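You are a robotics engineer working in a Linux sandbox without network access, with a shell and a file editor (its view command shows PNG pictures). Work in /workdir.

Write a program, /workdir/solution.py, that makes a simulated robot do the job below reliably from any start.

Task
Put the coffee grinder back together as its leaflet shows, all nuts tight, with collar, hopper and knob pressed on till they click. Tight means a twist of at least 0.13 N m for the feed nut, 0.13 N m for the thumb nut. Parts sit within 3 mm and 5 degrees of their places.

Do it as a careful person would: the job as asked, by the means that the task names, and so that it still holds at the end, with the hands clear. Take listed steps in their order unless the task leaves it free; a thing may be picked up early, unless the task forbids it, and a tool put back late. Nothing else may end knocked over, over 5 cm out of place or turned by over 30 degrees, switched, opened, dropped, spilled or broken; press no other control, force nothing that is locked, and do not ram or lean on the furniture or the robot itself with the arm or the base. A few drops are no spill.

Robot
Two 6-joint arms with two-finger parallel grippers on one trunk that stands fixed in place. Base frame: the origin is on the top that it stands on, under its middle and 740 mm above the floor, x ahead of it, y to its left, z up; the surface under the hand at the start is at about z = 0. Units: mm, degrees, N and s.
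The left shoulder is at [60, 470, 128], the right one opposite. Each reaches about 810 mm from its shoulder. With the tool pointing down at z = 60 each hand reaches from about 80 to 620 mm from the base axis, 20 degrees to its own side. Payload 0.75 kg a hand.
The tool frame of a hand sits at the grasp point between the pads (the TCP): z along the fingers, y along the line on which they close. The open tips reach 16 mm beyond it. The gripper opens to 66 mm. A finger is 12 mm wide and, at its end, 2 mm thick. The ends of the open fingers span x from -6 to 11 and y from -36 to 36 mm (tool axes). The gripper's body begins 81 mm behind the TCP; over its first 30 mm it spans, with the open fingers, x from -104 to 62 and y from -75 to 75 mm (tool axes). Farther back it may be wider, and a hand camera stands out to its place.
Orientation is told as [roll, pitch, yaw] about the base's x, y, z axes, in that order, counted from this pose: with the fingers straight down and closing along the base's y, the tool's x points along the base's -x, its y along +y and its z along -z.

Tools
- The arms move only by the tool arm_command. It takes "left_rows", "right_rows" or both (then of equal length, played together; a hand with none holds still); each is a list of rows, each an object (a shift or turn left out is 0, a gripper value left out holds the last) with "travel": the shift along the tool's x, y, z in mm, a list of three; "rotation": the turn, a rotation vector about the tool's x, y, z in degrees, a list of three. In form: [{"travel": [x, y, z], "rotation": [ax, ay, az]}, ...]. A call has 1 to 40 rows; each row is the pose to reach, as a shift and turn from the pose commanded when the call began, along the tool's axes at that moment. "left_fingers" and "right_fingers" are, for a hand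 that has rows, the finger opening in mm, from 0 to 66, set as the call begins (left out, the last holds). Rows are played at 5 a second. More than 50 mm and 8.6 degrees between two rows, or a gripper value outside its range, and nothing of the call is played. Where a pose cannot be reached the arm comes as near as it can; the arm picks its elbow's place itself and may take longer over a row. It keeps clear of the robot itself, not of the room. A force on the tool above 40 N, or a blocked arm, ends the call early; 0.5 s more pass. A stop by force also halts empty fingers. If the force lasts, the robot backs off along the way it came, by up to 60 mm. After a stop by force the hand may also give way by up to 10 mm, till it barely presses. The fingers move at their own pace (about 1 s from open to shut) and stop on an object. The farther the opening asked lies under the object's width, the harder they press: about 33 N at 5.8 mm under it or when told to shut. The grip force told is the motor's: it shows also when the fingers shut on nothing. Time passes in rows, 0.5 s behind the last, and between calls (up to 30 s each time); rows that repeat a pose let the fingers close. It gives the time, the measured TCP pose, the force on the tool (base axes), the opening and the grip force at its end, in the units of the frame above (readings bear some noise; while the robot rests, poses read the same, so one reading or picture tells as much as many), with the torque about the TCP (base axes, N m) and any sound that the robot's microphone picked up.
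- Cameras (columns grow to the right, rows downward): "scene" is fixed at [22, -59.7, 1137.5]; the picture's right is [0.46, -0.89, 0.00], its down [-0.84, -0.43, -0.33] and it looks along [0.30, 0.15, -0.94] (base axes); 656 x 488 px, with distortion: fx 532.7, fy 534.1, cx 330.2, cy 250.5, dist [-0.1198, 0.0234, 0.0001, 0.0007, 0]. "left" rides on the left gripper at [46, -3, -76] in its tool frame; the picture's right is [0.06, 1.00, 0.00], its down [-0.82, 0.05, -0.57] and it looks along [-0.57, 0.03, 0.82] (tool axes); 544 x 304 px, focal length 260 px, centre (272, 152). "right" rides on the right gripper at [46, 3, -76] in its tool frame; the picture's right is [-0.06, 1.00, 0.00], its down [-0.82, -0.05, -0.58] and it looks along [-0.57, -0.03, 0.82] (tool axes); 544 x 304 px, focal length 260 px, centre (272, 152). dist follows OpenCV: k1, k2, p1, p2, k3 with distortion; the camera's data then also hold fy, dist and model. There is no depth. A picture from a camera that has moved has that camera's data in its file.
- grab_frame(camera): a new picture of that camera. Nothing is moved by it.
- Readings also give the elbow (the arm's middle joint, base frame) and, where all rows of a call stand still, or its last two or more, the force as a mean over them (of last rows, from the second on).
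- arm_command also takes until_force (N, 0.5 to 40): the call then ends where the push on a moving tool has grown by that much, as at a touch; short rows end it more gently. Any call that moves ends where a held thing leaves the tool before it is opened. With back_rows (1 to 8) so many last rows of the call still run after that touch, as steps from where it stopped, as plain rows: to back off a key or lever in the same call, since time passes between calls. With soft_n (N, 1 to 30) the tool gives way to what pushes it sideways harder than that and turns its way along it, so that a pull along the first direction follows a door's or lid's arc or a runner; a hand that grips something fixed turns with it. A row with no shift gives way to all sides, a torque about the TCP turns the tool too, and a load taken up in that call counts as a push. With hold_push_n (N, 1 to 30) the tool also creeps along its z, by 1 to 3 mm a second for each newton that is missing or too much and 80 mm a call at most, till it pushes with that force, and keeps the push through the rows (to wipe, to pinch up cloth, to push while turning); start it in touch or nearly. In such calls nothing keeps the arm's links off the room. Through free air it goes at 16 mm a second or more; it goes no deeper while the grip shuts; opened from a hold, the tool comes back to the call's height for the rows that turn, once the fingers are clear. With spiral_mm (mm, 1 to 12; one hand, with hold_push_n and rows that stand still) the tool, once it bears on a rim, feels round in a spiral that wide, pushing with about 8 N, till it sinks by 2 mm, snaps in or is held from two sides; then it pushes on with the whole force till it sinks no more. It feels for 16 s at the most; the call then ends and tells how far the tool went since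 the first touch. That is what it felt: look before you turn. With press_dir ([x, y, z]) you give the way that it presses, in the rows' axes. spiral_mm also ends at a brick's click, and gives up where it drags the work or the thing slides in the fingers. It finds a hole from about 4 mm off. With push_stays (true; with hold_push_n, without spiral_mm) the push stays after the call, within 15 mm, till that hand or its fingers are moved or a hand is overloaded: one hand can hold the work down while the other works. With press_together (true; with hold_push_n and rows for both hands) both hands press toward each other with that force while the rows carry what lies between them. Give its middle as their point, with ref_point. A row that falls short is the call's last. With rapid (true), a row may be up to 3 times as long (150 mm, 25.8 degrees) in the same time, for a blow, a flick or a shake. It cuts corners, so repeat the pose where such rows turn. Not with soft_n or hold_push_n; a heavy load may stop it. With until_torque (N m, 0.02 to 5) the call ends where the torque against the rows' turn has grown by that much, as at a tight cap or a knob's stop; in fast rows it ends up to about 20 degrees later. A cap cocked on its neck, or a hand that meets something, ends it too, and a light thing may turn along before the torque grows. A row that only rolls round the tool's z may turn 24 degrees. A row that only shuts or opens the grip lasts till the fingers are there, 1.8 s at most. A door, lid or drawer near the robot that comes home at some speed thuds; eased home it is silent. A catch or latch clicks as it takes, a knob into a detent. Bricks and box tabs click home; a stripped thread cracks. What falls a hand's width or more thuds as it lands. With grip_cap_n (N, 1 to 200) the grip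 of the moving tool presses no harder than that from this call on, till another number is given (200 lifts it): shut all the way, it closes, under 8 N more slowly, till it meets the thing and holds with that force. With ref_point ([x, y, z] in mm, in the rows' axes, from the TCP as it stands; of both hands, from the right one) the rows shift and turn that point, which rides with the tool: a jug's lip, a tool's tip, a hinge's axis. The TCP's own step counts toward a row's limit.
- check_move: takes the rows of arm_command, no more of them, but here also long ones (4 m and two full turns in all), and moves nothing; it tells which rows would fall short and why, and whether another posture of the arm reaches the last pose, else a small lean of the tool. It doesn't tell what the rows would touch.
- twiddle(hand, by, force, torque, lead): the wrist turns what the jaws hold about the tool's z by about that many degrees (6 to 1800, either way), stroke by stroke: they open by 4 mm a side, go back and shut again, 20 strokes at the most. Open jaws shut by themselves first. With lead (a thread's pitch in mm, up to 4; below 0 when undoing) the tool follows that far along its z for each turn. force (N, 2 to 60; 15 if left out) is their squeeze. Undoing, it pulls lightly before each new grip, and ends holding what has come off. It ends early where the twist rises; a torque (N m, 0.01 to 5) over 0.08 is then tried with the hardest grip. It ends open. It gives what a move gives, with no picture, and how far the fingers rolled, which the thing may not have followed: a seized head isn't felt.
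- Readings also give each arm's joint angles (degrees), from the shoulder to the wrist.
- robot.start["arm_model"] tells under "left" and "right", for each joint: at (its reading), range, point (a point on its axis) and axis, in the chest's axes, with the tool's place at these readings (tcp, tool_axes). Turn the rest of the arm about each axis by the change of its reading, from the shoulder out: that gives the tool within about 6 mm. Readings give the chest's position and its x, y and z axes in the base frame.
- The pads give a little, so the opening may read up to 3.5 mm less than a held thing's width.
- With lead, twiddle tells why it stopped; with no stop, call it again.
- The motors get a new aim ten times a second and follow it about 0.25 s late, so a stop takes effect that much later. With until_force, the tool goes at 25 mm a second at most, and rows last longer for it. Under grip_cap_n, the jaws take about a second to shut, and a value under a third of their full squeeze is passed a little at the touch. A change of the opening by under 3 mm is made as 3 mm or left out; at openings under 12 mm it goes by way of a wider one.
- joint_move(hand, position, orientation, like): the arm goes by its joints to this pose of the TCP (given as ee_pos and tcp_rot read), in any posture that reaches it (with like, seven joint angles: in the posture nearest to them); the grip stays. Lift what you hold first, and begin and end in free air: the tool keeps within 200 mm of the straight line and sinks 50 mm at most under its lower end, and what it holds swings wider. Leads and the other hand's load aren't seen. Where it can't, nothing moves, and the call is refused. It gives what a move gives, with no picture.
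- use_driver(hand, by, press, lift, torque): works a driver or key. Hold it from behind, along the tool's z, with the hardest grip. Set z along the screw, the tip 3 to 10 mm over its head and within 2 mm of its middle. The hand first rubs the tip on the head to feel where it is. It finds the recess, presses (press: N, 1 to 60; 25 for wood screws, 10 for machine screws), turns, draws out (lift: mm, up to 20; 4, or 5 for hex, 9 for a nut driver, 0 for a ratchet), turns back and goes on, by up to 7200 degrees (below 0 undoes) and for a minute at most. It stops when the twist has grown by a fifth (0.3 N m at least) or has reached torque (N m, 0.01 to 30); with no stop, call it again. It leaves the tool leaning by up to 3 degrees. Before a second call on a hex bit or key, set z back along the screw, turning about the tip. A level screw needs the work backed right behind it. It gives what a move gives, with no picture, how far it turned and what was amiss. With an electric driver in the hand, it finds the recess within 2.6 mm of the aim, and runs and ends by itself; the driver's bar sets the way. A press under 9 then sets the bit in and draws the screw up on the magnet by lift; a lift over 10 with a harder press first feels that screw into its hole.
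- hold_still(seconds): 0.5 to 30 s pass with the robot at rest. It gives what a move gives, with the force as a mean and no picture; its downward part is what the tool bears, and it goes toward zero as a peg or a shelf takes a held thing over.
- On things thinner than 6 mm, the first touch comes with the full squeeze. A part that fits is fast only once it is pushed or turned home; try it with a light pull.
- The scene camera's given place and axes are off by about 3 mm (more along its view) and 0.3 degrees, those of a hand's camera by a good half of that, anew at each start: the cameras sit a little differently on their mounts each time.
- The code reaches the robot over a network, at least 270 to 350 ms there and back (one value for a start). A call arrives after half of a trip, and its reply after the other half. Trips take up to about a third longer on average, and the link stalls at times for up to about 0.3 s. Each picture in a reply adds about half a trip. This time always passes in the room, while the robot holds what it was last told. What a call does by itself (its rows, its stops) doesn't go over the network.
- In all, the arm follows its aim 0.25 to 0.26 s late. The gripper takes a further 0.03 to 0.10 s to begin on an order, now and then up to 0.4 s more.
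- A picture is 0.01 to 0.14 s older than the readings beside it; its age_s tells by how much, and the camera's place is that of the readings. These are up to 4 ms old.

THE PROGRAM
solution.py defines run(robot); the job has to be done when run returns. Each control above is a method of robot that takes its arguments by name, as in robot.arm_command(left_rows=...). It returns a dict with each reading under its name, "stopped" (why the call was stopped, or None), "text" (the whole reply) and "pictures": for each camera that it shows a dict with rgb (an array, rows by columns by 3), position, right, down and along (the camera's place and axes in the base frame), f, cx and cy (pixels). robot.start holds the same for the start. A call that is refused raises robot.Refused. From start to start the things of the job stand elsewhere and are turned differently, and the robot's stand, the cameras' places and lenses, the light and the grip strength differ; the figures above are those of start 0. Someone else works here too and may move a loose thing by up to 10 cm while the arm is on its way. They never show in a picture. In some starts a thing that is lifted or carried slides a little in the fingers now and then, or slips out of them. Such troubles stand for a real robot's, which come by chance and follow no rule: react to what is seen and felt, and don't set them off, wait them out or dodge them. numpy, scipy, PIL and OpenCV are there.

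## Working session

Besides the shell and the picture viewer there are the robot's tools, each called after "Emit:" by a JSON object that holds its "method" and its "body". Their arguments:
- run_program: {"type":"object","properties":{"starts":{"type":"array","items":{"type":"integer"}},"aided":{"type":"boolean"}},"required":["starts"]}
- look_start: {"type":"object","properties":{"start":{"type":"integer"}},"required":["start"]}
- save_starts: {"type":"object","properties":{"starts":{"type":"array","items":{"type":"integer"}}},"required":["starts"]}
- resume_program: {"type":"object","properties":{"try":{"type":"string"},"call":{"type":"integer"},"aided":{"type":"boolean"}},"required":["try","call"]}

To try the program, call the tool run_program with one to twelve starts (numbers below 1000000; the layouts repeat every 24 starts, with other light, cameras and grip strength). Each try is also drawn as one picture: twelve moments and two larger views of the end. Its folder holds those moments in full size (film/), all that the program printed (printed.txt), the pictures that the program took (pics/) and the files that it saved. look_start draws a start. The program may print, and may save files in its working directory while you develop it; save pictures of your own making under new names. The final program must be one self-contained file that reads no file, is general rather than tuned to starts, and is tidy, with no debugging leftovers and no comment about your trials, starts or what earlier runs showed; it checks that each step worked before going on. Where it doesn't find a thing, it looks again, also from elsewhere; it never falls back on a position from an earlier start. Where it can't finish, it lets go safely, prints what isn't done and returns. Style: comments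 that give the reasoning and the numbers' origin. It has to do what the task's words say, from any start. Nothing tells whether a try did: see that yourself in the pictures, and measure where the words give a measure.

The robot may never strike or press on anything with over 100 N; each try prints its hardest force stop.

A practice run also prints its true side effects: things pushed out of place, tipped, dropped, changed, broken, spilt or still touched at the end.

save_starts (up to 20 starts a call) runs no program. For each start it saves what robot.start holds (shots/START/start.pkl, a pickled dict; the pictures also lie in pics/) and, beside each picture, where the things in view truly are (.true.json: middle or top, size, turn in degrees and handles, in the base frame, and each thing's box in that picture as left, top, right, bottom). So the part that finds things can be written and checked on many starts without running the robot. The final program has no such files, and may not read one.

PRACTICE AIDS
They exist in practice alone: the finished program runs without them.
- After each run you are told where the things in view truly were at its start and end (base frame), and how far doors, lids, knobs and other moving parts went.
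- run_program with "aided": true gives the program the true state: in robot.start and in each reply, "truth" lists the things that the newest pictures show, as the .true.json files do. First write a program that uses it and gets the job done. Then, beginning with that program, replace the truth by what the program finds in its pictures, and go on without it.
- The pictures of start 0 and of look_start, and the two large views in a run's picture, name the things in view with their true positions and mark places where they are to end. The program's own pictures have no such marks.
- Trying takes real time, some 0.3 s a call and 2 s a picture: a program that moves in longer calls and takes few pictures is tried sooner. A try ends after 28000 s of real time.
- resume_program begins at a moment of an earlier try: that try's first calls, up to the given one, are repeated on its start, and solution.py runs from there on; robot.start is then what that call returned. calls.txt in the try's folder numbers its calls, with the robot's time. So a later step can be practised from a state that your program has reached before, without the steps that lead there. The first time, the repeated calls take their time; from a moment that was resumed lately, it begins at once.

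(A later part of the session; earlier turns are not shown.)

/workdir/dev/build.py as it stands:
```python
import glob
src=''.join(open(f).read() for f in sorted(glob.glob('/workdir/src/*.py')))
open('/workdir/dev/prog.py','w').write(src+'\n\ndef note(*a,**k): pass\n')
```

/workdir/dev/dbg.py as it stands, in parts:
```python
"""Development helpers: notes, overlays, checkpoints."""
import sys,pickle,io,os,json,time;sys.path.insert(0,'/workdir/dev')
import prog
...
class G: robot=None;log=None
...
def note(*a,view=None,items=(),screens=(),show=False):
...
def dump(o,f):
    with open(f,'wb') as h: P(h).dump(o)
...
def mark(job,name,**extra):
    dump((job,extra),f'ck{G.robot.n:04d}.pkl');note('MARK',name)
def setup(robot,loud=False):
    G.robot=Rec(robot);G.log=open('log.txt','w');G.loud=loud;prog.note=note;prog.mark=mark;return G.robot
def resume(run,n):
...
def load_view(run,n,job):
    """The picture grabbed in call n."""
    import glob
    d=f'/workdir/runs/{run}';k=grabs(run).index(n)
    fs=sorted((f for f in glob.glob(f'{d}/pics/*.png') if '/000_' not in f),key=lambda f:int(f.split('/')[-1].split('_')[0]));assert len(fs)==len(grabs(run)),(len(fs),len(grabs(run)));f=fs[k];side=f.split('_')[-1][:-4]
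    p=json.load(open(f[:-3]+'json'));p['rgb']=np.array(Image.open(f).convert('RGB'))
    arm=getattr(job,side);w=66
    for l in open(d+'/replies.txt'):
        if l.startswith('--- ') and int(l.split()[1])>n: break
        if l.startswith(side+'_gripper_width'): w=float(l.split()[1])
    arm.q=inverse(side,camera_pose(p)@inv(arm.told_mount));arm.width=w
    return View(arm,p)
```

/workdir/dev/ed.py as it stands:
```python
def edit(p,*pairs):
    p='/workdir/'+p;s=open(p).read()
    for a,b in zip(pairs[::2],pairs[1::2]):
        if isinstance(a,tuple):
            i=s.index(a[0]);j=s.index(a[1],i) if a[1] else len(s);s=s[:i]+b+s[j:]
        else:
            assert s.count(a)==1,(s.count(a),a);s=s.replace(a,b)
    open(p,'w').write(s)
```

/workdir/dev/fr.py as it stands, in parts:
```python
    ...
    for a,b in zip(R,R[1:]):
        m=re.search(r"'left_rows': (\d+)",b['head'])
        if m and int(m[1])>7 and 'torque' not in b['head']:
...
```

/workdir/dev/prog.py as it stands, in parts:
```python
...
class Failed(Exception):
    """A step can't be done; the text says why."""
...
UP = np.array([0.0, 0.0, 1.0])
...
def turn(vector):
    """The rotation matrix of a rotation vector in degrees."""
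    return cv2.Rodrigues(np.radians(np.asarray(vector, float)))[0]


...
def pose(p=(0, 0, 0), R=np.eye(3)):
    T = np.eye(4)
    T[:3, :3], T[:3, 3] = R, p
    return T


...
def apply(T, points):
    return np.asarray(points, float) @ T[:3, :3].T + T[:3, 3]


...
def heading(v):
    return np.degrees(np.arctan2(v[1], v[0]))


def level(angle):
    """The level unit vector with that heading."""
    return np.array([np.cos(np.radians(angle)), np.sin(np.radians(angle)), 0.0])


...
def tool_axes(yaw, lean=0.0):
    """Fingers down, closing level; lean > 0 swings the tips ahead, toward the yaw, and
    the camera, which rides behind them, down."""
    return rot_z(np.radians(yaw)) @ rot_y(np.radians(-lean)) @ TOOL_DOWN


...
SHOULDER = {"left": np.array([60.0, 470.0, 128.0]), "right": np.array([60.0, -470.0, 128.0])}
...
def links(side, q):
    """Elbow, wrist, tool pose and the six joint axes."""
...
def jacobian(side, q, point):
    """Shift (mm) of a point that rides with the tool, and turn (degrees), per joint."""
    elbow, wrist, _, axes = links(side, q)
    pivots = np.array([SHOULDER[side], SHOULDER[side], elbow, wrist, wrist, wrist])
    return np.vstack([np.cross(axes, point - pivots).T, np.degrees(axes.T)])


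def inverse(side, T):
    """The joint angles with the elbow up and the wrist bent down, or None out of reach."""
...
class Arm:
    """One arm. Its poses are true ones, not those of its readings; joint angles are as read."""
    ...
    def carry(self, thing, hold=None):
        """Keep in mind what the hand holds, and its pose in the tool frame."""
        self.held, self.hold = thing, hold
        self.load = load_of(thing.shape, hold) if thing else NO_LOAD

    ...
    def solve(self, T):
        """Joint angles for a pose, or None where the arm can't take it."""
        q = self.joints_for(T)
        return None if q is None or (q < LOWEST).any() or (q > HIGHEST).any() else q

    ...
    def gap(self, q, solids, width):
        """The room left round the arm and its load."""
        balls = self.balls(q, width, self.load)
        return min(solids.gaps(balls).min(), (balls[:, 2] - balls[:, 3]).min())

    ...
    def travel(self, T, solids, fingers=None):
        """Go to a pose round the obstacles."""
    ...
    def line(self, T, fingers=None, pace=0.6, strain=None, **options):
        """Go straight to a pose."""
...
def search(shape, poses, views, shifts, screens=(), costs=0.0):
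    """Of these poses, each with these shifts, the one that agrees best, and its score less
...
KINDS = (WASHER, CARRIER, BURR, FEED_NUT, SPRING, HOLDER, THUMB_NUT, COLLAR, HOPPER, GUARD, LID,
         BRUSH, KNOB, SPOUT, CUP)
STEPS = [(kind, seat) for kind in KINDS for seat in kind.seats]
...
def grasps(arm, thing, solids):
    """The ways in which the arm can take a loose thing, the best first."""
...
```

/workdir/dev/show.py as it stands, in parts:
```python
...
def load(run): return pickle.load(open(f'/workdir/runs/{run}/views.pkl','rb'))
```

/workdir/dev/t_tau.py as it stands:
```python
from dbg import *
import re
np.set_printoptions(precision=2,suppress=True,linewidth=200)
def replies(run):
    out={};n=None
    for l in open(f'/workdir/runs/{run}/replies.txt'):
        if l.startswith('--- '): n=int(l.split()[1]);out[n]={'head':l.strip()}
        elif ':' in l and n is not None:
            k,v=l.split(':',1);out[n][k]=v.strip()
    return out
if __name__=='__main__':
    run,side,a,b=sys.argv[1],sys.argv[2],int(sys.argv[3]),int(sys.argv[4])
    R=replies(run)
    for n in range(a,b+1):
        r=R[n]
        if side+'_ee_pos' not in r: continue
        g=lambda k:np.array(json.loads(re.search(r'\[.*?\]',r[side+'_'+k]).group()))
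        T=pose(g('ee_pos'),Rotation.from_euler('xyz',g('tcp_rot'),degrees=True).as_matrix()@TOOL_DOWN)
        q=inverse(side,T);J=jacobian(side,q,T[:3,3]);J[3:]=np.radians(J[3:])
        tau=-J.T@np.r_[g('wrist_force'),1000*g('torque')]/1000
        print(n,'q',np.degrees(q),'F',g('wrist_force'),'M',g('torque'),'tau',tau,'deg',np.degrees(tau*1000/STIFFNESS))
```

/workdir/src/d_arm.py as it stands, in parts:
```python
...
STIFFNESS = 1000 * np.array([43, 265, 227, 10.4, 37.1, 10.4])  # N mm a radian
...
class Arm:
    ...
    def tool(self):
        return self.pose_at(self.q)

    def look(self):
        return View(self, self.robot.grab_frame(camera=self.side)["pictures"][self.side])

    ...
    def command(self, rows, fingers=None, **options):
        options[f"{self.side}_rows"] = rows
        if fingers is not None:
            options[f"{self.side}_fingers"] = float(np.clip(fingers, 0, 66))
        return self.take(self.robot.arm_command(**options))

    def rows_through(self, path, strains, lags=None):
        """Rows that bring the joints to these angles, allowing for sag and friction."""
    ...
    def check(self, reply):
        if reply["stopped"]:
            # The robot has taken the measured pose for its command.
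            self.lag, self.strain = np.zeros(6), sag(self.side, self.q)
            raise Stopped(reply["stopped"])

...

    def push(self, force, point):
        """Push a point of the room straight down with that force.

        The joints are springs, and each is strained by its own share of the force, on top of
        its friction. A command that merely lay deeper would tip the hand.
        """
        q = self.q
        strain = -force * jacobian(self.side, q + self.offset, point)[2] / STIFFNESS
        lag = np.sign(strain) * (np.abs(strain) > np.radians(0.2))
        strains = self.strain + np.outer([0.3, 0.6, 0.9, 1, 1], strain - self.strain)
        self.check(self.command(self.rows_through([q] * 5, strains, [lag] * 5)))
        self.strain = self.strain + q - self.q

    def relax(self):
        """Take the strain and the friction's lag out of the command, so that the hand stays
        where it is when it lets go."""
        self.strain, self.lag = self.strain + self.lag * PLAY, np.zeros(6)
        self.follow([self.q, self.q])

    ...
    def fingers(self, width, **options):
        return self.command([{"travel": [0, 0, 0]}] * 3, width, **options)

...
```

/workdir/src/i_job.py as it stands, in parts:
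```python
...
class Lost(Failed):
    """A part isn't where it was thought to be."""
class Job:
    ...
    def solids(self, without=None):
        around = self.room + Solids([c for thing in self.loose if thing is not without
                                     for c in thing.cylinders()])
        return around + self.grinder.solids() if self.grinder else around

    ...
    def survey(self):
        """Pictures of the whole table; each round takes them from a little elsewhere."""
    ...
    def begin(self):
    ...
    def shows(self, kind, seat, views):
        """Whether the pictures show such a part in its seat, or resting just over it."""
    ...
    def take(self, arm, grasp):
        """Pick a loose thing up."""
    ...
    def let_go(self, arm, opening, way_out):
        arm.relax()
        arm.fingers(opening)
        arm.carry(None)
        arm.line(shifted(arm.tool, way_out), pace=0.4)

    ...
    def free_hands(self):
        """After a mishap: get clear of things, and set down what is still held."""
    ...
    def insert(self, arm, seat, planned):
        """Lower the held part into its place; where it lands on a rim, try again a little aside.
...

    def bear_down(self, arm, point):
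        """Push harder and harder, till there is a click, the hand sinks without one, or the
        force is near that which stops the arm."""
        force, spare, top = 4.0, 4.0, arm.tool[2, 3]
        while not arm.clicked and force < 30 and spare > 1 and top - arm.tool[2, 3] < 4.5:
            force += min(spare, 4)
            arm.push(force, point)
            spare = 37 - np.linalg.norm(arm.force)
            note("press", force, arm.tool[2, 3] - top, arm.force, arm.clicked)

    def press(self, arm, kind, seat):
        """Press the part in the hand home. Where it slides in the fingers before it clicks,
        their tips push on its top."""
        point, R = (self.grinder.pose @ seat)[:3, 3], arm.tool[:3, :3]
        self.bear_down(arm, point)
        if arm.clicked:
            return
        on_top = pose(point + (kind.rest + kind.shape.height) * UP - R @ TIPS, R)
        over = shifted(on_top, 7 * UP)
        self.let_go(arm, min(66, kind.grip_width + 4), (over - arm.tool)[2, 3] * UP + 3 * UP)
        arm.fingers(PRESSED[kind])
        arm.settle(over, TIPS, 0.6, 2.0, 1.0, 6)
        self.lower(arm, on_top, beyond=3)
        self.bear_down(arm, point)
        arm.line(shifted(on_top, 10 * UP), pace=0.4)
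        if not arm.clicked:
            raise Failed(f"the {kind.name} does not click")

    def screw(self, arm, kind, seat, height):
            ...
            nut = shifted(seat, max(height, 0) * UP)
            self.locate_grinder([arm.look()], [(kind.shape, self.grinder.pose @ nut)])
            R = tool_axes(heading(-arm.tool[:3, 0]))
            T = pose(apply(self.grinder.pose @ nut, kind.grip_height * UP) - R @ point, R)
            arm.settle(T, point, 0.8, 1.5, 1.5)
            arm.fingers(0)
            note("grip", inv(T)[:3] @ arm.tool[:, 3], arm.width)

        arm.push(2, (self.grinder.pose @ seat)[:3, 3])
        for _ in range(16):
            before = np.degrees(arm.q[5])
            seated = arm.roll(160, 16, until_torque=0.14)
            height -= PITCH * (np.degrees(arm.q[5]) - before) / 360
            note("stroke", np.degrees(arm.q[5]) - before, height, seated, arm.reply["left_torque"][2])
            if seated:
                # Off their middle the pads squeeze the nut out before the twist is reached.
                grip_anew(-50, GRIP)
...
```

```bash
cd /workdir; for d in runs/034_start{0,1,2,5} runs/035_start{0,7,11,18,3,4,6}; do echo -n "$d: "; awk '$2=="rests"&&($3=="grind"||$3=="hopper"&&$4!="lid"||$3=="knob"){printf "\n   %s rest %s |", $3,$(NF-1)} $2=="press"{printf " %d:(%s %s %s %s)", $3,$4,$5,$6,$7}' $d/log.txt | tr -d '[]' | cut -c1-200; echo; done; grep -n "^--- 107[5-9]" runs/035_start18/replies.txt; head -c 600 runs/035_start18/calls.txt; cat dev/rec.py
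```

```text
runs/034_start0: 
   grind rest -0.02 | 8:(-1.44 3.7 -5.7 17.2)
   hopper rest 1.33 | 8:(-0.61 3.2 -6.9 18.3) 12:(-1.13 8.4 -14.5 26.9)
   knob rest 1.00 | 8:(-0.18 1.0 -2.2 17.9) 12:(-0.61 3.1 -7.0 21.9) 16:(-1.92 3.7 -10.5 24.7)

runs/034_start1: 
   grind rest 1.86 | 8:(-1.48 11.2 -11.3 18.2) 12:(-3.81 12.0 -10.2 18.6)
   hopper rest 0.96 | 8:(-0.49 3.1 -4.1 17.8) 12:(-1.09 8.2 -10.8 20.2)
   knob rest 0.30 | 8:(-0.14 2.5 -0.6 14.2) 12:(-0.92 0.7 6.2 16.4)

runs/034_start2: 
   grind rest 0.92 | 8:(-1.08 2.0 -4.2 18.0)
   hopper rest 2.26 | 8:(-1.10 -1.9 1.5 6.3) 12:(-1.60 12.8 -10.5 23.5) 16:(-2.10 8.9 -7.2 19.2)
   knob rest 0.79 | 8:(-0.07 5.6 -7.0 17.7) 12:(-1.10 6.0 -4.7 21.1)

runs/034_start5: 
   grind rest 0.11 | 8:(-0.74 2.1 -4.9 18.7)
   hopper rest 1.32 | 8:(0.01 4.4 -6.2 21.0) 12:(-1.27 5.8 -7.5 24.4)
   knob rest 1.54 | 8:(-0.80 8.5 -12.4 16.0)

runs/035_start0: 
   grind rest -0.14 | 8:(-1.15 3.4 -11.9 15.2)
   hopper rest 1.38 | 8:(-0.52 6.7 -13.7 23.7) 12:(-0.54 4.1 -7.7 20.4) 16:(-1.25 9.6 -18.2 29.9)
   knob rest 1.10 | 8:(-0.06 -7.1 3.9 10.5) 12:(-0.37 0.0 -3.3 17.9) 16:(-0.79 -1.4 -5.3 21.3) 20:(-2.00 2.9 -8.7 23.4)

runs/035_start7: 
   grind rest 1.01 | 8:(-1.24 3.2 -2.7 14.3)
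   hopper rest 1.28 | 8:(-0.50 5.0 -7.1 17.0) 12:(-1.21 5.7 -9.3 16.7)
   knob rest 1.43 | 8:(0.07 3.6 -6.4 10.3) 12:(-0.09 11.5 -14.1 12.7) 16:(-1.33 8.5 -13.8 14.0)

runs/035_start11: 
   grind rest 0.63 | 8:(-1.12 8.5 -8.7 19.6)
   hopper rest 0.98 | 8:(-0.69 4.9 -5.1 16.1) 12:(-1.46 12.3 -14.4 24.6)
   knob rest 12.08 |
   knob rest 2.60 | 8:(-0.06 1.9 -1.7 14.0) 12:(-0.21 6.4 -6.6 19.7) 16:(-1.42 8.1 -6.9 23.5)

runs/035_start18: 
   grind rest 0.35 | 8:(-0.31 4.8 -5.1 22.7) 12:(-1.80 2.7 -5.1 24.2)
   hopper rest 1.05 | 8:(-0.40 6.3 -6.9 18.5) 12:(-1.31 12.6 -11.9 23.0)
   knob rest 0.92 | 8:(-0.27 5.1 10.5 9.6) 12:(-0.62 11.5 21.1 14.4) 8:(-0.14 7.6 10.7 6.4) 12:(-0.08 9.9 17.6 10.5) 16:(0.06 14.7 22.7 14.6) 8:(0.20 0.6 4.1 4.2) 12:(0.15 5.0 12.1 6.9) 16:(-1.17 6.1 

runs/035_start3: 
   grind rest 1.25 | 8:(-1.06 4.5 -9.7 19.2)
   hopper rest 1.19 | 8:(-0.20 1.7 -1.3 15.3) 12:(-0.20 1.8 -2.3 20.2) 16:(-0.90 4.3 -7.3 21.0)
   knob rest 0.13 | 8:(-0.04 -3.0 13.4 15.6) 12:(-1.08 1.0 -0.3 22.9)

runs/035_start4: 
   grind rest 1.17 | 8:(-1.45 6.9 -4.9 15.2)
   hopper rest 1.16 | 8:(-0.97 10.8 -14.0 22.0) 12:(-1.73 11.9 -15.1 24.3)
   knob rest 11.71 |
   knob rest 0.84 | 8:(-0.04 4.2 -6.5 17.6) 12:(-0.12 4.2 -1.4 21.1) 16:(-1.12 7.4 -4.1 20.7)

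runs/035_start6: 
   grind rest 1.18 | 8:(-0.29 3.0 -4.0 8.6) 12:(-0.27 7.1 -9.7 14.2) 16:(-0.49 10.2 -10.4 18.2) 20:(-0.57 15.8 -17.4 25.9) 22:(-1.42 16.7 -20.1 24.7)
   hopper rest 1.37 | 8:(-0.30 3.1 -3.6 16.9) 12:(-0.40 0.0 0.2 16.7) 16:(-1.23 9.9 -10.2 27.8)
   knob rest 0.14 | 8:(-0.12 5.3 -7.6 18.4) 12:(-1.08 7.3 -7.9 21.2)

17903:--- 1075 arm_command {'right_rows': 4}
17924:--- 1076 arm_command {'right_rows': 4}
17945:--- 1077 arm_command {'right_rows': 4}
17966:--- 1078 arm_command {'right_rows': 5}
17987:--- 1079 arm_command {'right_rows': 5}
1 3.1 s arm_command
2 10.0 s arm_command
3 10.3 s grab_frame
4 13.9 s arm_command
5 14.2 s grab_frame
6 17.9 s arm_command
7 18.2 s grab_frame
8 21.8 s arm_command
9 22.1 s grab_frame
10 25.7 s arm_command
11 26.0 s grab_frame
12 29.0 s arm_command
13 29.3 s grab_frame
14 32.9 s arm_command
15 33.2 s grab_frame
16 36.8 s arm_command
17 37.1 s grab_frame
18 40.7 s arm_command
19 41.0 s grab_frame
20 44.6 s arm_command
21 44.9 s grab_frame
22 47.9 s arm_command
23 48.3 s grab_frame
24 51.9 s arm_command
25 52.2 s grab_frame
26 55.8 s arm_command
27 56.1 s grab_frame
28 59.7 s arm_command
29 60.0"""Recording wrapper round the robot (development only)."""
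import numpy as np
class Rec:
    def __init__(s,robot):
        s._r=robot;s.n=0;s.truth=None;s.Refused=robot.Refused;s.start=robot.start;s.f=open('replies.txt','w')
    def __getattr__(s,name):
        if name.startswith('_'): raise AttributeError(name)
        f=getattr(s._r,name)
        def call(**k):
            r=f(**k);s.n+=1
            if r.get('truth'): s.truth=r['truth']
            if name!='grab_frame':
                s.f.write(f"--- {s.n} {name} { {a:(len(b) if a.endswith('rows') else b) for a,b in k.items()} }\n{r['text']}\n");s.f.flush()
            return r
        return call
    def __getstate__(s): return {'n':s.n}
    def __setstate__(s,d): s.__dict__.update(d)
```

```bash
cd /workdir; cat > /tmp/e.py <<'EOF'
import sys; sys.path.insert(0,'/workdir/dev')
from ed import edit
edit('src/d_arm.py',
('    def push(self, force, point):','    def relax(self):'),
'''    def push(self, force, point, start):
        """Push a point of the room straight down till about that force is read, with the
        joints held near the angles that they had at the start.

        The joints are springs, and each is strained by its own share of the force: a command
        that merely lay deeper would tip the hand. Shoulder and elbow have much friction, so
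        theirs goes by the reading, of which about 6 N never reach the fingers.
        """
        q = self.q
        give = jacobian(self.side, q + self.offset, point)[:3] / STIFFNESS
        strain = start - q - max(force - 6, 0) * give[2]
        strain[1:3] = (self.strain - 0.8 * (force * UP - self.force) @ give)[1:3]
        strains = self.strain + np.outer([0.3, 0.6, 0.9, 1, 1, 1], strain - self.strain)
        self.check(self.command(self.rows_through([q] * 6, strains)))
        self.strain = self.strain + q - self.q

''')
edit('src/i_job.py',
('    def bear_down(self, arm, point):','    def press(self, arm, kind, seat):'),
'''    def bear_down(self, arm, point):
        """Push harder and harder, till there is a click, the hand sinks without one, or the
        force is near the 40 N that stop the arm."""
        start, top = arm.q, arm.tool[2, 3]
        for force in (14, 18, 22, 26, 29, 32, 34, 35, 35):
            if arm.clicked or top - arm.tool[2, 3] > 4.5:
                return
            arm.push(force, point, start)
            note("press", force, arm.tool[2, 3] - top, arm.force, arm.clicked, np.degrees(arm.q - start))

''',
'arm.push(2, (self.grinder.pose @ seat)[:3, 3])','arm.push(10, (self.grinder.pose @ seat)[:3, 3], arm.q)')
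EOF
python /tmp/e.py; python dev/build.py; grep -h -B3 "stroke" runs/035_start{0,7,11,3}/log.txt | grep -B1 "rests" | grep lower | cut -c1-80; grep -h -A1 "over" runs/035_start{0,7}/log.txt | grep lower | awk '{print $6,$7,$8}' | tr '\n' ' '
cat > solution.py <<'EOF'
import sys; sys.path.insert(0,'/workdir/dev')
from dbg import *
def run(robot):
    robot=setup(robot,True)
    job,x=resume('035_start18',1077)
    arm=job.right;kind,seat=STEPS[len(job.grinder.parts)]
    job.press(arm,kind,seat)
    job.let_go(arm,30,45*UP)
    job.shows(kind,seat,[arm.look()])
EOF
```

```text
152 lower [-0.2 -0.2 6.5] [2.6 -5.9 19.1]
380 lower [0.1 0.6 5.3] [5.5 -7.7 18.1]
511 lower [0.2 -1.0 5.5] [5.5 -8.4 17.4]
646 lower [-0.6 0.3 5.5] [11.3 -18.3 11.3]
220 lower [0.4 -0.3 6.5] [7.3 -11.7 12.1]
446 lower [0.0 -0.2 5.1] [6.7 -9.4 15.5]
572 lower [0.3 -0.2 5.3] [4.7 -7.8 17.5]
674 lower [-0.7 1.0 7.4] [12.0 -19.1 9.7]
230 lower [-0.8 0.3 6.2] [2.0 -3.9 8.2]
435 lower [-1.2 0.2 4.9] [9.1 -11.3 14.9]
567 lower [-1.1 0.8 5.7] [10.6 -13.6 11.5]
704 lower [-0.3 0.3 5.1] [5.7 -6.0 16.3]
254 lower [-0.9 0.5 6.3] [4.3 -7.3 11.3]
477 lower [-1.4 0.3 5.1] [4.4 -8.4 10.7]
593 lower [-0.4 0.9 5.3] [8.1 -12.9 13.9]
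711 lower [-0.3 -0.4 5.1] [3.0 -6.8 13.6]
[4.9 -7.8 5.1] [5.1 -9.1 3.6] [5.1 -9.3 4.1] [2.3 -3.8 4.8] [4.8 -7.8 6.2] [2.7 -5.5 5.6] [11.9 -21.6 8.5] [12.0 -22.3 9.9] [6.0 -11.4 3.1] [4.7 -7.6 5.8] [2.9 -8.5 5.2] [11.8 -20.8 6.6] [4.1 -5.5 4.0] [8.7 -14.7 5.5] [9.6 -17.8 8.4] [10.4 -18.3 9.4] [-3.2 -3.6 2.2] [2.1 -2.5 5.4] [17.1 -21.3 5.8] [2.6 -3.7 2.5] [4.5 -6.8 3.9] [4.9 -8.9 4.8] [5.9 -7.3 4.2] [9.3 -10.5 5.0] [7.2 -9.8 6.1] [5.2 -7.8 5.1] [14.9 -20.4 7.2] [6.7 -9.3 4.0] [7.1 -8.5 4.9] [4.2 -8.4 5.3] [11.9 -19.7 7.5] [9.2 -14.9 5.7] [10.0 -15.7 9.4] [8.3 -13.8 6.5] [10.3 -10.0 7.8] [3.6 2.7 2.5] [2.6 -1.6 4.1] [15.8 -19.0 6.7] [2.7 -2.0 2.9] 
```

Emit:
{"method": "resume_program", "body": {"try": "035_start18", "call": 1077, "aided": true}}

```text
start 18: the program ran to its end; ended at 2317 s after 7 calls; force stops 0; side effects: none; picture: runs/036_start18/film.png
truly, at the start (base frame, mm): grinder motor base middle [377.0, 127.0, 88.0], turned -2.0 degrees; thrust washer middle [257.0, 91.0, 4.0], turned 23.0 degrees; burr carrier middle [277.0, 515.0, 6.0], turned 37.0 degrees; lower burr middle [236.0, 347.0, 4.0], turned -16.0 degrees; die spring middle [399.0, 469.0, 8.0], turned -86.0 degrees; upper burr holder middle [385.0, 363.0, 17.0], turned -141.0 degrees; bean guard middle [522.0, 7.0, 11.0], turned 65.0 degrees; hopper lid middle [396.0, -244.0, 15.0], turned 12.0 degrees; grounds spout middle [166.0, 246.0, 21.0], turned -41.0 degrees; cleaning brush middle [566.0, 107.0, 34.0], turned 79.0 degrees; dosing cup middle [100.0, -79.0, 28.0], turned -38.0 degrees; feed nut middle [484.0, 399.0, 13.0], turned 111.0 degrees; thumb nut middle [203.0, -17.0, 10.0], turned 171.0 degrees; thumb nut middle [459.0, -117.0, 10.0], turned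 166.0 degrees; thumb nut middle [257.0, -246.0, 10.0], turned 6.0 degrees; grind collar middle [168.0, 126.0, 7.0], turned 9.0 degrees
truly, at the end (base frame, mm): grinder motor base middle [377.0, 128.0, 88.0], turned -2.0 degrees; burr carrier middle [378.0, 162.0, 139.0], turned -16.0 degrees; die spring middle [379.0, 205.0, 150.0], turned -128.0 degrees; upper burr holder middle [385.0, 158.0, 164.0], turned -122.0 degrees; bean guard middle [379.0, 162.0, 214.0], turned 128.0 degrees; hopper lid middle [378.0, 163.0, 242.0], turned 118.0 degrees; grounds spout middle [166.0, 246.0, 21.0], turned -41.0 degrees; cleaning brush middle [317.0, 67.0, 48.0], turned -156.0 degrees; dosing cup middle [100.0, -79.0, 28.0], turned -38.0 degrees; thumb nut middle [379.0, 204.0, 179.0], turned -147.0 degrees; thumb nut middle [341.0, 142.0, 179.0], turned -2.0 degrees; grind collar middle [378.0, 163.0, 172.0], turned 55.0 degrees; bean hopper middle [378.0, 163.0, 203.0], turned 96.0 degrees; speed knob middle [433.0, 63.0, 24.0], turned -99.0 degrees; leaflet middle [619.0, 420.0, 133.0], turned -90.0 degrees; blue water glass middle [445.0, -360.0, 28.0], turned -90.0 degrees
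1078 press 14 -0.25 [7.3 11.8 10.0] False [0.3 -0.3 0.6 -1.0 -0.5 0.1]
1079 press 18 0.13 [-9.2 -5.5 5.3] False [0.5 -0.3 0.3 -1.9 -0.1 0.3]
1080 press 22 -1.78 [13.7 22.8 22.3] True [0.6 -0.4 0.8 -2.1 -0.5 -0.0]
1084 grinder 0.68 0.70 [0.3 -0.2 0.3] 0.17 [0.1 0.1 0.1 0.1] 0.68
1084 inspect knob 0.60 0.83 1.62 [0.8 -0.4 1.4] 0.45 TRUE [-53.0 66.6 62.7] tilt 0
```

```bash
cd /workdir/dev; cat > t_tau2.py <<'EOF'
from t_tau import *
import cv2
rows={'tcp':[],'wrist':[]};QS=[]
for run in ('035_start0','035_start7','035_start18','035_start3'):
    R=replies(run);prev={}
    for n,r in R.items():
        side='left' if 'left_rows' in r['head'] else 'right'
        if side+'_ee_pos' not in r: continue
        g=lambda k:np.array(json.loads(re.search(r'\[.*?\]',r[side+'_'+k]).group()))
        T=pose(g('ee_pos'),Rotation.from_euler('xyz',g('tcp_rot'),degrees=True).as_matrix()@TOOL_DOWN)
        q=inverse(side,T)
        if q is None: continue
        if float(r[side+'_gripper_width'])>64 and T[2,3]>60:
            for k,p in (('tcp',T[:3,3]),('wrist',T[:3,3]-HAND*T[:3,2])):
                rows[k].append(-g('wrist_force')@jacobian(side,q,p)[:3,:3]/1000)
            QS.append(q)
im=np.full((500,1000,3),255,np.uint8)
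for i,k in enumerate(rows):
    a=np.array(rows[k]);print(k,len(a),np.percentile(a,[1,10,25,50,75,90,99],axis=0).T)
    for t in a: cv2.circle(im,(int(250+500*i+35*t[1]),int(250-35*t[2])),1,(0,0,0),-1)
    for v in range(-6,7): cv2.line(im,(250+500*i+35*v,245),(250+500*i+35*v,255),(0,0,255));cv2.line(im,(245+500*i,250+35*v),(255+500*i,250+35*v),(0,0,255))
cv2.imwrite('/tmp/tau.png',im)
EOF
python t_tau2.py
```

```text
tcp 543 [[-1.29 -0.58 -0.31 -0.02  0.28  0.58  1.09]
 [-3.04 -1.98 -1.12 -0.26  0.42  1.13  2.74]
 [-5.48 -4.25 -3.2   1.25  2.94  3.98  5.06]]
wrist 543 [[-0.69 -0.4  -0.23  0.    0.24  0.38  0.6 ]
 [-3.15 -2.36 -1.84 -0.69  1.03  1.57  2.14]
 [-2.26 -1.82 -1.41  0.43  1.25  1.53  1.83]]
```

View /tmp/tau.png

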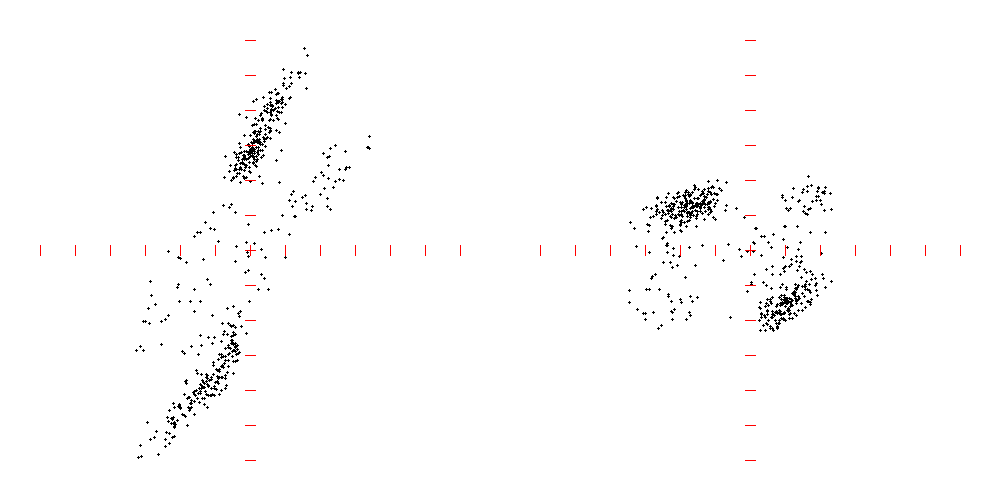

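```bash
cd /workdir; cat > solution.py <<'EOF'
import sys; sys.path.insert(0,'/workdir/dev')
from dbg import *
np.set_printoptions(precision=2,suppress=True,linewidth=200)
def run(robot):
    robot=setup(robot,True)
    job,x=resume('035_start18',1077)
    arm=job.right
    def tau(): return -arm.force@jacobian(arm.side,arm.q,links(arm.side,arm.q)[1])[:3,:3]/1000
    def step(d):
        q=arm.q;t=tau()
        strains=arm.strain+np.outer([.3,.6,.9,1,1,1,1,1],np.radians(d))
        arm.check(arm.command(arm.rows_through([q]*8,strains)))
        arm.strain=arm.strain+q-arm.q
        ds=np.radians(d)+q-arm.q
        print(d,'dstrain',np.degrees(ds),'tau',tau(),'K',((tau()-t)/ds[:3])[1:],arm.force,arm.clicked)
    for d in ([0,-1,0,0,0,0],[0,-1,-.5,0,0,0],[0,1,0,0,0,0],[0,1,.5,0,0,0],[0,1,0,0,0,0],[0,-1,-.5,0,0,0],[0,-1,0,0,0,0],[0,1,0,0,0,0],[0,0,.5,0,0,0],[0,1,0,0,0,0]): step(d)
EOF
```

```text
(no output)
```

Emit:
{"method": "resume_program", "body": {"try": "035_start18", "call": 1077}}

```text
start 18: the program ran to its end; ended at 2329 s after 10 calls; force stops 0; side effects: gr knob is still touched; picture: runs/037_start18/film.png
truly, at the start (base frame, mm): grinder motor base middle [377.0, 127.0, 88.0], turned -2.0 degrees; thrust washer middle [257.0, 91.0, 4.0], turned 23.0 degrees; burr carrier middle [277.0, 515.0, 6.0], turned 37.0 degrees; lower burr middle [236.0, 347.0, 4.0], turned -16.0 degrees; die spring middle [399.0, 469.0, 8.0], turned -86.0 degrees; upper burr holder middle [385.0, 363.0, 17.0], turned -141.0 degrees; bean guard middle [522.0, 7.0, 11.0], turned 65.0 degrees; hopper lid middle [396.0, -244.0, 15.0], turned 12.0 degrees; grounds spout middle [166.0, 246.0, 21.0], turned -41.0 degrees; cleaning brush middle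 [566.0, 107.0, 34.0], turned 79.0 degrees; dosing cup middle [100.0, -79.0, 28.0], turned -38.0 degrees; feed nut middle [484.0, 399.0, 13.0], turned 111.0 degrees; thumb nut middle [203.0, -17.0, 10.0], turned 171.0 degrees; thumb nut middle [459.0, -117.0, 10.0], turned 166.0 degrees; thumb nut middle [257.0, -246.0, 10.0], turned 6.0 degrees; grind collar middle [168.0, 126.0, 7.0], turned 9.0 degrees
truly, at the end (base frame, mm): grinder motor base middle [377.0, 128.0, 88.0], turned -2.0 degrees; die spring middle [342.0, 142.0, 150.0], turned 66.0 degrees; upper burr holder middle [385.0, 159.0, 164.0], turned -122.0 degrees; hopper lid middle [378.0, 163.0, 242.0], turned 119.0 degrees; grounds spout middle [166.0, 246.0, 21.0], turned -41.0 degrees; cleaning brush middle [317.0, 67.0, 48.0], turned -156.0 degrees; dosing cup middle [100.0, -79.0, 28.0], turned -38.0 degrees; thumb nut middle [379.0, 204.0, 179.0], turned -147.0 degrees; thumb nut middle [341.0, 143.0, 179.0], turned -2.0 degrees; grind collar middle [378.0, 163.0, 172.0], turned 55.0 degrees; bean hopper middle [378.0, 163.0, 203.0], turned 96.0 degrees; speed knob middle [433.0, 63.0, 25.0], turned -101.0 degrees; leaflet middle [619.0, 420.0, 133.0], turned -90.0 degrees; blue water glass middle [445.0, -360.0, 28.0], turned -90.0 degrees; carafe collar middle [255.0, -325.0, 8.0], turned -90.0 degrees
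[0, -1, 0, 0, 0, 0] dstrain [ 0.02 -0.63 -0.82 -0.18  0.74  0.2 ] tau [0.04 2.68 1.17] K [476.02 251.02] [-1.5 -2.   4.3] False
[0, -1, -0.5, 0, 0, 0] dstrain [-0.04 -0.84 -0.61  0.22  0.08  0.02] tau [-0.64 -0.15 -1.07] K [194.52 210.33] [-7.6 -7.8 -2. ] False
[0, 1, 0, 0, 0, 0] dstrain [-0.01  0.94  0.09 -0.04 -0.06  0.1 ] tau [ 0.    1.66 -0.91] K [110.56  96.43] [-12.1 -15.3  -0.2] False
[0, 1, 0.5, 0, 0, 0] dstrain [ 0.12  0.91  0.46 -0.42  0.01  0.35] tau [-0.24  6.66  2.5 ] K [314.86 428.95] [-6.9 -8.  10. ] False
[0, 1, 0, 0, 0, 0] dstrain [-0.05  1.05 -0.13  0.15  0.17 -0.19] tau [0.47 9.55 4.37] K [ 158.31 -838.77] [-3.4 -5.6 15.7] False
[0, -1, -0.5, 0, 0, 0] dstrain [-0.01 -1.09 -0.26  0.09 -0.23 -0.08] tau [0.49 5.16 1.28] K [230.73 686.79] [ -8.9 -12.6   6.6] False
[0, -1, 0, 0, 0, 0] dstrain [-0.05 -1.12  0.32  0.24 -0.31 -0.11] tau [0.16 2.97 1.38] K [112.41  17.25] [-0.9 -1.6  4.9] False
[0, 1, 0, 0, 0, 0] dstrain [ 0.03  1.05 -0.15 -0.14  0.15  0.2 ] tau [0.62 8.03 3.86] K [ 275.54 -938.34] [-1.3 -3.4 13.5] False
[0, 0, 0.5, 0, 0, 0] dstrain [-0.    0.12  0.22 -0.05  0.26 -0.04] tau [-0.6   5.63  0.76] K [-1156.66  -799.77] [-15.6 -18.    6.1] False
[0, 1, 0, 0, 0, 0] dstrain [ 0.06  0.93  0.07 -0.24 -0.02  0.09] tau [ 0.55 10.79  6.02] K [ 317.18 4624.14] [ 3.6  3.  19.6] False
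```

```bash
cd /workdir; cat > /tmp/e.py <<'EOF'
import sys; sys.path.insert(0,'/workdir/dev')
from ed import edit
edit('src/d_arm.py',
('        The joints are springs, and each is strained','        strains = self.strain + np.outer([0.3'),
'''        The joints are springs, and each is strained by its own share of the force: a command
        that merely lay deeper would tip the hand. Shoulder and elbow go by the reading, in
        which their friction shows as a force on the wrist: about 6 N of it upward, and a
        sideways part that scatters and so is made up for by half only.
        """
        q = self.q
        strain = start - q - (force - 6) * jacobian(self.side, q + self.offset, point)[2] / STIFFNESS
        missing = (force * UP - self.force) * [0.5, 0.5, 0.8]
        give = jacobian(self.side, q, links(self.side, q)[1])[:3] / STIFFNESS
        strain[1:3] = (self.strain - missing @ give)[1:3]
''')
edit('src/i_job.py','(14, 18, 22, 26, 29, 32, 34, 35, 35)','(14, 18, 22, 26, 29, 31, 33, 33, 33)',
'arm.push(10, (self','arm.push(9, (self')
EOF
python /tmp/e.py; python dev/build.py; cp /dev/stdin solution.py <<'EOF'
import sys; sys.path.insert(0,'/workdir/dev')
from dbg import *
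def run(robot):
    robot=setup(robot,True)
    job,x=resume('035_start18',1077)
    arm=job.right;kind,seat=STEPS[len(job.grinder.parts)]
    job.press(arm,kind,seat)
    arm.clicked=False
    job.bear_down(arm,(job.grinder.pose@seat)[:3,3])
    job.let_go(arm,30,45*UP)
    job.shows(kind,seat,[arm.look()])
EOF
```

```text
(no output)
```

Emit:
{"method": "resume_program", "body": {"try": "035_start18", "call": 1077}}

```text
start 18: the program crashed; ended at 2322 s after 9 calls; force stops 1, the hardest at 40 N; side effects: gr knob is still touched; picture: runs/038_start18/film.png
truly, at the start (base frame, mm): grinder motor base middle [377.0, 127.0, 88.0], turned -2.0 degrees; thrust washer middle [257.0, 91.0, 4.0], turned 23.0 degrees; burr carrier middle [277.0, 515.0, 6.0], turned 37.0 degrees; lower burr middle [236.0, 347.0, 4.0], turned -16.0 degrees; die spring middle [399.0, 469.0, 8.0], turned -86.0 degrees; upper burr holder middle [385.0, 363.0, 17.0], turned -141.0 degrees; bean guard middle [522.0, 7.0, 11.0], turned 65.0 degrees; hopper lid middle [396.0, -244.0, 15.0], turned 12.0 degrees; grounds spout middle [166.0, 246.0, 21.0], turned -41.0 degrees; cleaning brush middle [566.0, 107.0, 34.0], turned 79.0 degrees; dosing cup middle [100.0, -79.0, 28.0], turned -38.0 degrees; feed nut middle [484.0, 399.0, 13.0], turned 111.0 degrees; thumb nut middle [203.0, -17.0, 10.0], turned 171.0 degrees; thumb nut middle [459.0, -117.0, 10.0], turned 166.0 degrees; thumb nut middle [257.0, -246.0, 10.0], turned 6.0 degrees; grind collar middle [168.0, 126.0, 7.0], turned 9.0 degrees
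truly, at the end (base frame, mm): grinder motor base middle [377.0, 128.0, 88.0], turned -2.0 degrees; die spring middle [342.0, 142.0, 150.0], turned 66.0 degrees; upper burr holder middle [385.0, 158.0, 164.0], turned -122.0 degrees; hopper lid middle [378.0, 163.0, 242.0], turned 118.0 degrees; grounds spout middle [166.0, 246.0, 21.0], turned -41.0 degrees; cleaning brush middle [317.0, 67.0, 48.0], turned -156.0 degrees; dosing cup middle [100.0, -79.0, 28.0], turned -38.0 degrees; thumb nut middle [379.0, 204.0, 179.0], turned -147.0 degrees; thumb nut middle [341.0, 142.0, 179.0], turned -2.0 degrees; grind collar middle [378.0, 163.0, 172.0], turned 55.0 degrees; bean hopper middle [378.0, 163.0, 203.0], turned 96.0 degrees; speed knob middle [433.0, 62.0, 24.0], turned -99.0 degrees; leaflet middle [619.0, 420.0, 133.0], turned -90.0 degrees; blue water glass middle [445.0, -360.0, 28.0], turned -90.0 degrees; carafe collar middle [255.0, -325.0, 8.0], turned -90.0 degrees
1078 press 14 -0.06 [0.1 3.3 8.2] False [0.3 -0.5 0.9 -1.2 -0.6 -0.1]
1079 press 18 -0.17 [-0.5 5.3 12.2] False [0.4 -0.4 0.6 -1.6 -0.4 -0.1]
1080 press 22 -0.59 [4.6 11.8 18.1] False [0.6 -0.5 0.7 -2.2 -0.5 -0.1]
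1081 press 26 -4.87 [-1.6 4.1 19.7] True [0.6 -0.1 0.7 -2.8 0.0 0.3]
1082 press 14 -0.01 [9.4 13.1 25.3] False [0.0 0.0 -0.1 -0.2 0.1 0.1]
1083 press 18 -0.03 [-9.3 -8.1 14.3] False [0.2 -0.0 0.0 -0.7 -0.0 0.7]
1084 press 22 -0.04 [7.8 13.4 22.0] False [0.3 -0.1 0.0 -1.0 -0.1 0.9]
1085 press 26 -0.05 [8.7 16.1 25.1] False [0.4 -0.0 -0.1 -1.4 0.0 1.2]
Traceback (most recent call last):
  File "solution.py", line 9, in run
    job.bear_down(arm,(job.grinder.pose@seat)[:3,3])
    ~~~~~~~~~~~~~^^^^^^^^^^^^^^^^^^^^^^^^^^^^^^^^^^^
  File "/workdir/dev/prog.py", line 2057, in bear_down
    arm.push(force, point, start)
    ~~~~~~~~^^^^^^^^^^^^^^^^^^^^^
  File "/workdir/dev/prog.py", line 662, in push
    self.check(self.command(self.rows_through([q] * 6, strains)))
    ~~~~~~~~~~^^^^^^^^^^^^^^^^^^^^^^^^^^^^^^^^^^^^^^^^^^^^^^^^^^^
  File "/workdir/dev/prog.py", line 616, in check
    raise Stopped(reply["stopped"])
prog.Stopped: stopped in row 6 (right hand): the force on the tool passed its limit at 40 N (the readings are from after the stop); the commanded pose is now the measured one
```

```bash
cd /workdir; for f in $(grep -l "left the tool" runs/0*/replies.txt); do echo $f; awk '/^--- /{h=$0; pp=p; pt=t} /^t:/{t=$2} /^left_ee_pos/{l=$0} /^right_ee_pos/{r=$0; p=l " " r} /^heard/{hd=h " " $0} /left the tool/{flag=1; hh=h; before=pp; bt=pt; msg=substr($0,1,45)} flag&&/^chest position/{print "  ",hh,msg; print "    ",bt,before; print "    ",t,p; print "    ",hd; flag=0}' $f | cut -c1-170; done; sed -n '/^--- 73 /,/^--- 74 /p' runs/035_start8/replies.txt | grep -v "^right\|chest" | cut -c1-200
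```

```text
runs/032_start5/replies.txt
runs/033_start11/replies.txt
   --- 483 arm_command {'until_torque': 0.18, 'ref_point': [3.7, 0.0, 13.0], 'left_rows': 34} stopped in row 15 (left hand): the held thing
     998.1 left_ee_pos: [373.2, 115.0, 171.1] right_ee_pos: [236.3, -474.9, 314.4]
     1005.5 left_ee_pos: [364.9, 115.2, 172.7] right_ee_pos: [236.3, -474.9, 314.4]
     
runs/034_start11/replies.txt
   --- 616 arm_command {'until_torque': 0.14, 'left_rows': 21} stopped in row 8 (left hand): the held thing 
     1355.5 left_ee_pos: [415.3, 118.6, 200.6] right_ee_pos: [238.6, -478.2, 313.2]
     1360.3 left_ee_pos: [404.8, 113.8, 202.7] right_ee_pos: [238.6, -478.2, 313.2]
     
runs/034_start8/replies.txt
   --- 404 arm_command {'left_rows': 5} stopped in row 5 (left hand): the held thing 
     861.6 left_ee_pos: [182.7, 84.7, 22.1] right_ee_pos: [248.6, -470.4, 311.7]
     870.5 left_ee_pos: [244.6, 413.3, 314.1] right_ee_pos: [248.6, -470.4, 311.7]
     
runs/035_start18/replies.txt
   --- 574 arm_command {'left_rows': 17} stopped in row 6 (left hand): the held thing 
     1212.9 left_ee_pos: [252.2, 288.3, 63.6] right_ee_pos: [246.5, -473.3, 311.8]
     1218.5 left_ee_pos: [249.5, 408.6, 313.2] right_ee_pos: [246.5, -473.3, 311.6]
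     
runs/035_start8/replies.txt
   --- 73 arm_command {'left_rows': 25} stopped in row 9 (left hand): the held thing 
     183.4 left_ee_pos: [358.6, 542.6, 48.0] right_ee_pos: [243.9, -470.7, 314.1]
     189.7 left_ee_pos: [244.7, 410.4, 314.8] right_ee_pos: [243.9, -470.7, 314.1]
     
--- 73 arm_command {'left_rows': 25}
t: 186.6
left_ee_pos: [432.3, 381.9, 141.9]
left_tcp_rot: [-1.5, 0.4, -25.4]
left_wrist_force: [1.3, -0.8, 0.8]
left_torque: [-0.01, 0.05, -0.06]
left_gripper_width: 0.0
left_gripper_force: 19.0
left_joint angles: [12.7, 6.9, 0.0, 98.0, 1.4, 75.9, -13.2]
left_elbow: [153.1, 449.1, 419.0]
left joints allow a turn about the tool's z of: [160.0, -180.0]
stopped in row 9 (left hand): the held thing left the tool; the commanded pose is now the measured one
--- 74 arm_command {'left_rows': 11, 'left_fingers': 66.0}
```

```bash
cd /workdir; cat > /tmp/e.py <<'EOF'
import sys; sys.path.insert(0,'/workdir/dev')
from ed import edit
edit('src/i_job.py','raise Failed(f"the {kind.name} does not click")','raise Lost(f"the {kind.name} does not click")')
EOF
python /tmp/e.py; python dev/build.py; cd dev; python -c "
from dbg import *
for k in KINDS: print(k.name,k.rests,round(k.centre,1))"; cd ..; python - <<'EOF'
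import json,glob
d=json.load(open(glob.glob('/workdir/shots/0/pics/*scene*.true.json')[0]))
d=d if isinstance(d,list) else d.get('things',d)
print([o for o in d if 'thumb' in o['name']][0])
EOF
cat > solution.py <<'EOF'
import sys; sys.path.insert(0,'/workdir/dev')
from dbg import *
def run(robot):
    robot=setup(robot)
    job=Job(robot);job.begin();mark(job,'begun')
    rng=np.random.default_rng(int(job.grinder.pose[0,3]*10))
    drops=[];ghosts=[]
    for k in rng.permutation(len(job.loose)).tolist()*2:
        if len(drops)==8: break
        thing=job.loose[k%len(job.loose)]
        if thing.tilt>20 or thing in ghosts or any(np.linalg.norm((thing.middle-p)[:2])<90 for _,p in drops): continue
        opts=[(g.merit,i,arm,g) for arm in job.arms for i,g in enumerate(grasps(arm,thing,job.solids(thing))[:1])]
        if not opts: continue
        _,_,arm,g=max(opts,key=lambda o:o[0])
        if g.merit<5: continue
        try:
            job.take(arm,g)
            for _ in range(60):
                r=len(drops)%4
                if r==1: p=apply(job.grinder.pose,[rng.uniform(-50,125),rng.uniform(-80,80),0])
                elif r==3: p=job.loose[rng.integers(len(job.loose))].middle+rng.uniform(10,35)*level(rng.uniform(0,360))
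                else: p=thing.middle+rng.uniform(20,150)*level(rng.uniform(0,360))
                p=np.array([p[0],p[1],rng.uniform(110,170)+(80 if r==1 else 0)])
                T=pose(p,turn(rng.normal(0,4,3))@tool_axes(heading(p-SHOULDER[arm.side]),g.lean));q=arm.solve(T)
                if q is not None and arm.gap(q,job.solids(),66)>15 and -200<p[1]<520 and 120<p[0]<500 and all(np.linalg.norm((p-o)[:2])>80 for _,o in drops): break
            arm.travel(T,job.solids())
            try: arm.fingers(66)
            except Stopped: pass
            arm.carry(None);drops.append((thing.kind,p));note('DROP',thing.kind.name,r,p)
        except Failed as e:
            note('oops',e,show=True);job.free_hands()
    mark(job,'dropped',drops=drops)
    seen={}
    import prog
    old=Arm.look
    def look(s):
        v=old(s)
        for o in G.robot.truth or []: seen[(o['name'],*np.round(np.array(o['centre'])/8))]=o
        return v
    Arm.look=look
    views=job.survey()
    dump((job,views,drops,list(seen.values())),'fallen.pkl')
    for kind,p in drops:
        o=min((o for o in seen.values() if kind.name.split()[-1] in o['name']),key=lambda o:np.linalg.norm((o['centre']-p)[:2]),default=None)
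        print(kind.name,p.round(),'->',o and ((np.array(o['centre'])-p*[1,1,0]).round(),o.get('tilt'),'rest z',round(kind.shape.height/2)))
EOF
```

```text
thrust washer [0, 90] 4.0
burr carrier [0, 90, 180] 2.7
lower burr [0, 90] 3.9
feed nut [0, 96, 180] 11.2
die spring [0, 90] 7.2
upper burr holder [0, 90, 180] 14.4
thumb nut [0, 82, 90, 180] 16.0
grind collar [0, 90] 6.2
hopper [0, 57, 90, 180] 31.0
bean guard [0, 137, 180] 3.7
hopper lid [0, 90, 142, 180] 9.0
brush [0, 90, 180] 30.2
knob [0, 90, 127, 180] 9.3
spout [0, 80, 180] 24.6
dosing cup [0, 90, 180] 17.7
{'name': 'thumb nut', 'centre': [591.0, -40.0, 10.0], 'size': [20.0, 20.0, 27.0], 'yaw': 97.0, 'tilt': 90, 'foot_top_z': [0.0, 20.0], 'box': [425, 201, 438, 211]}
```

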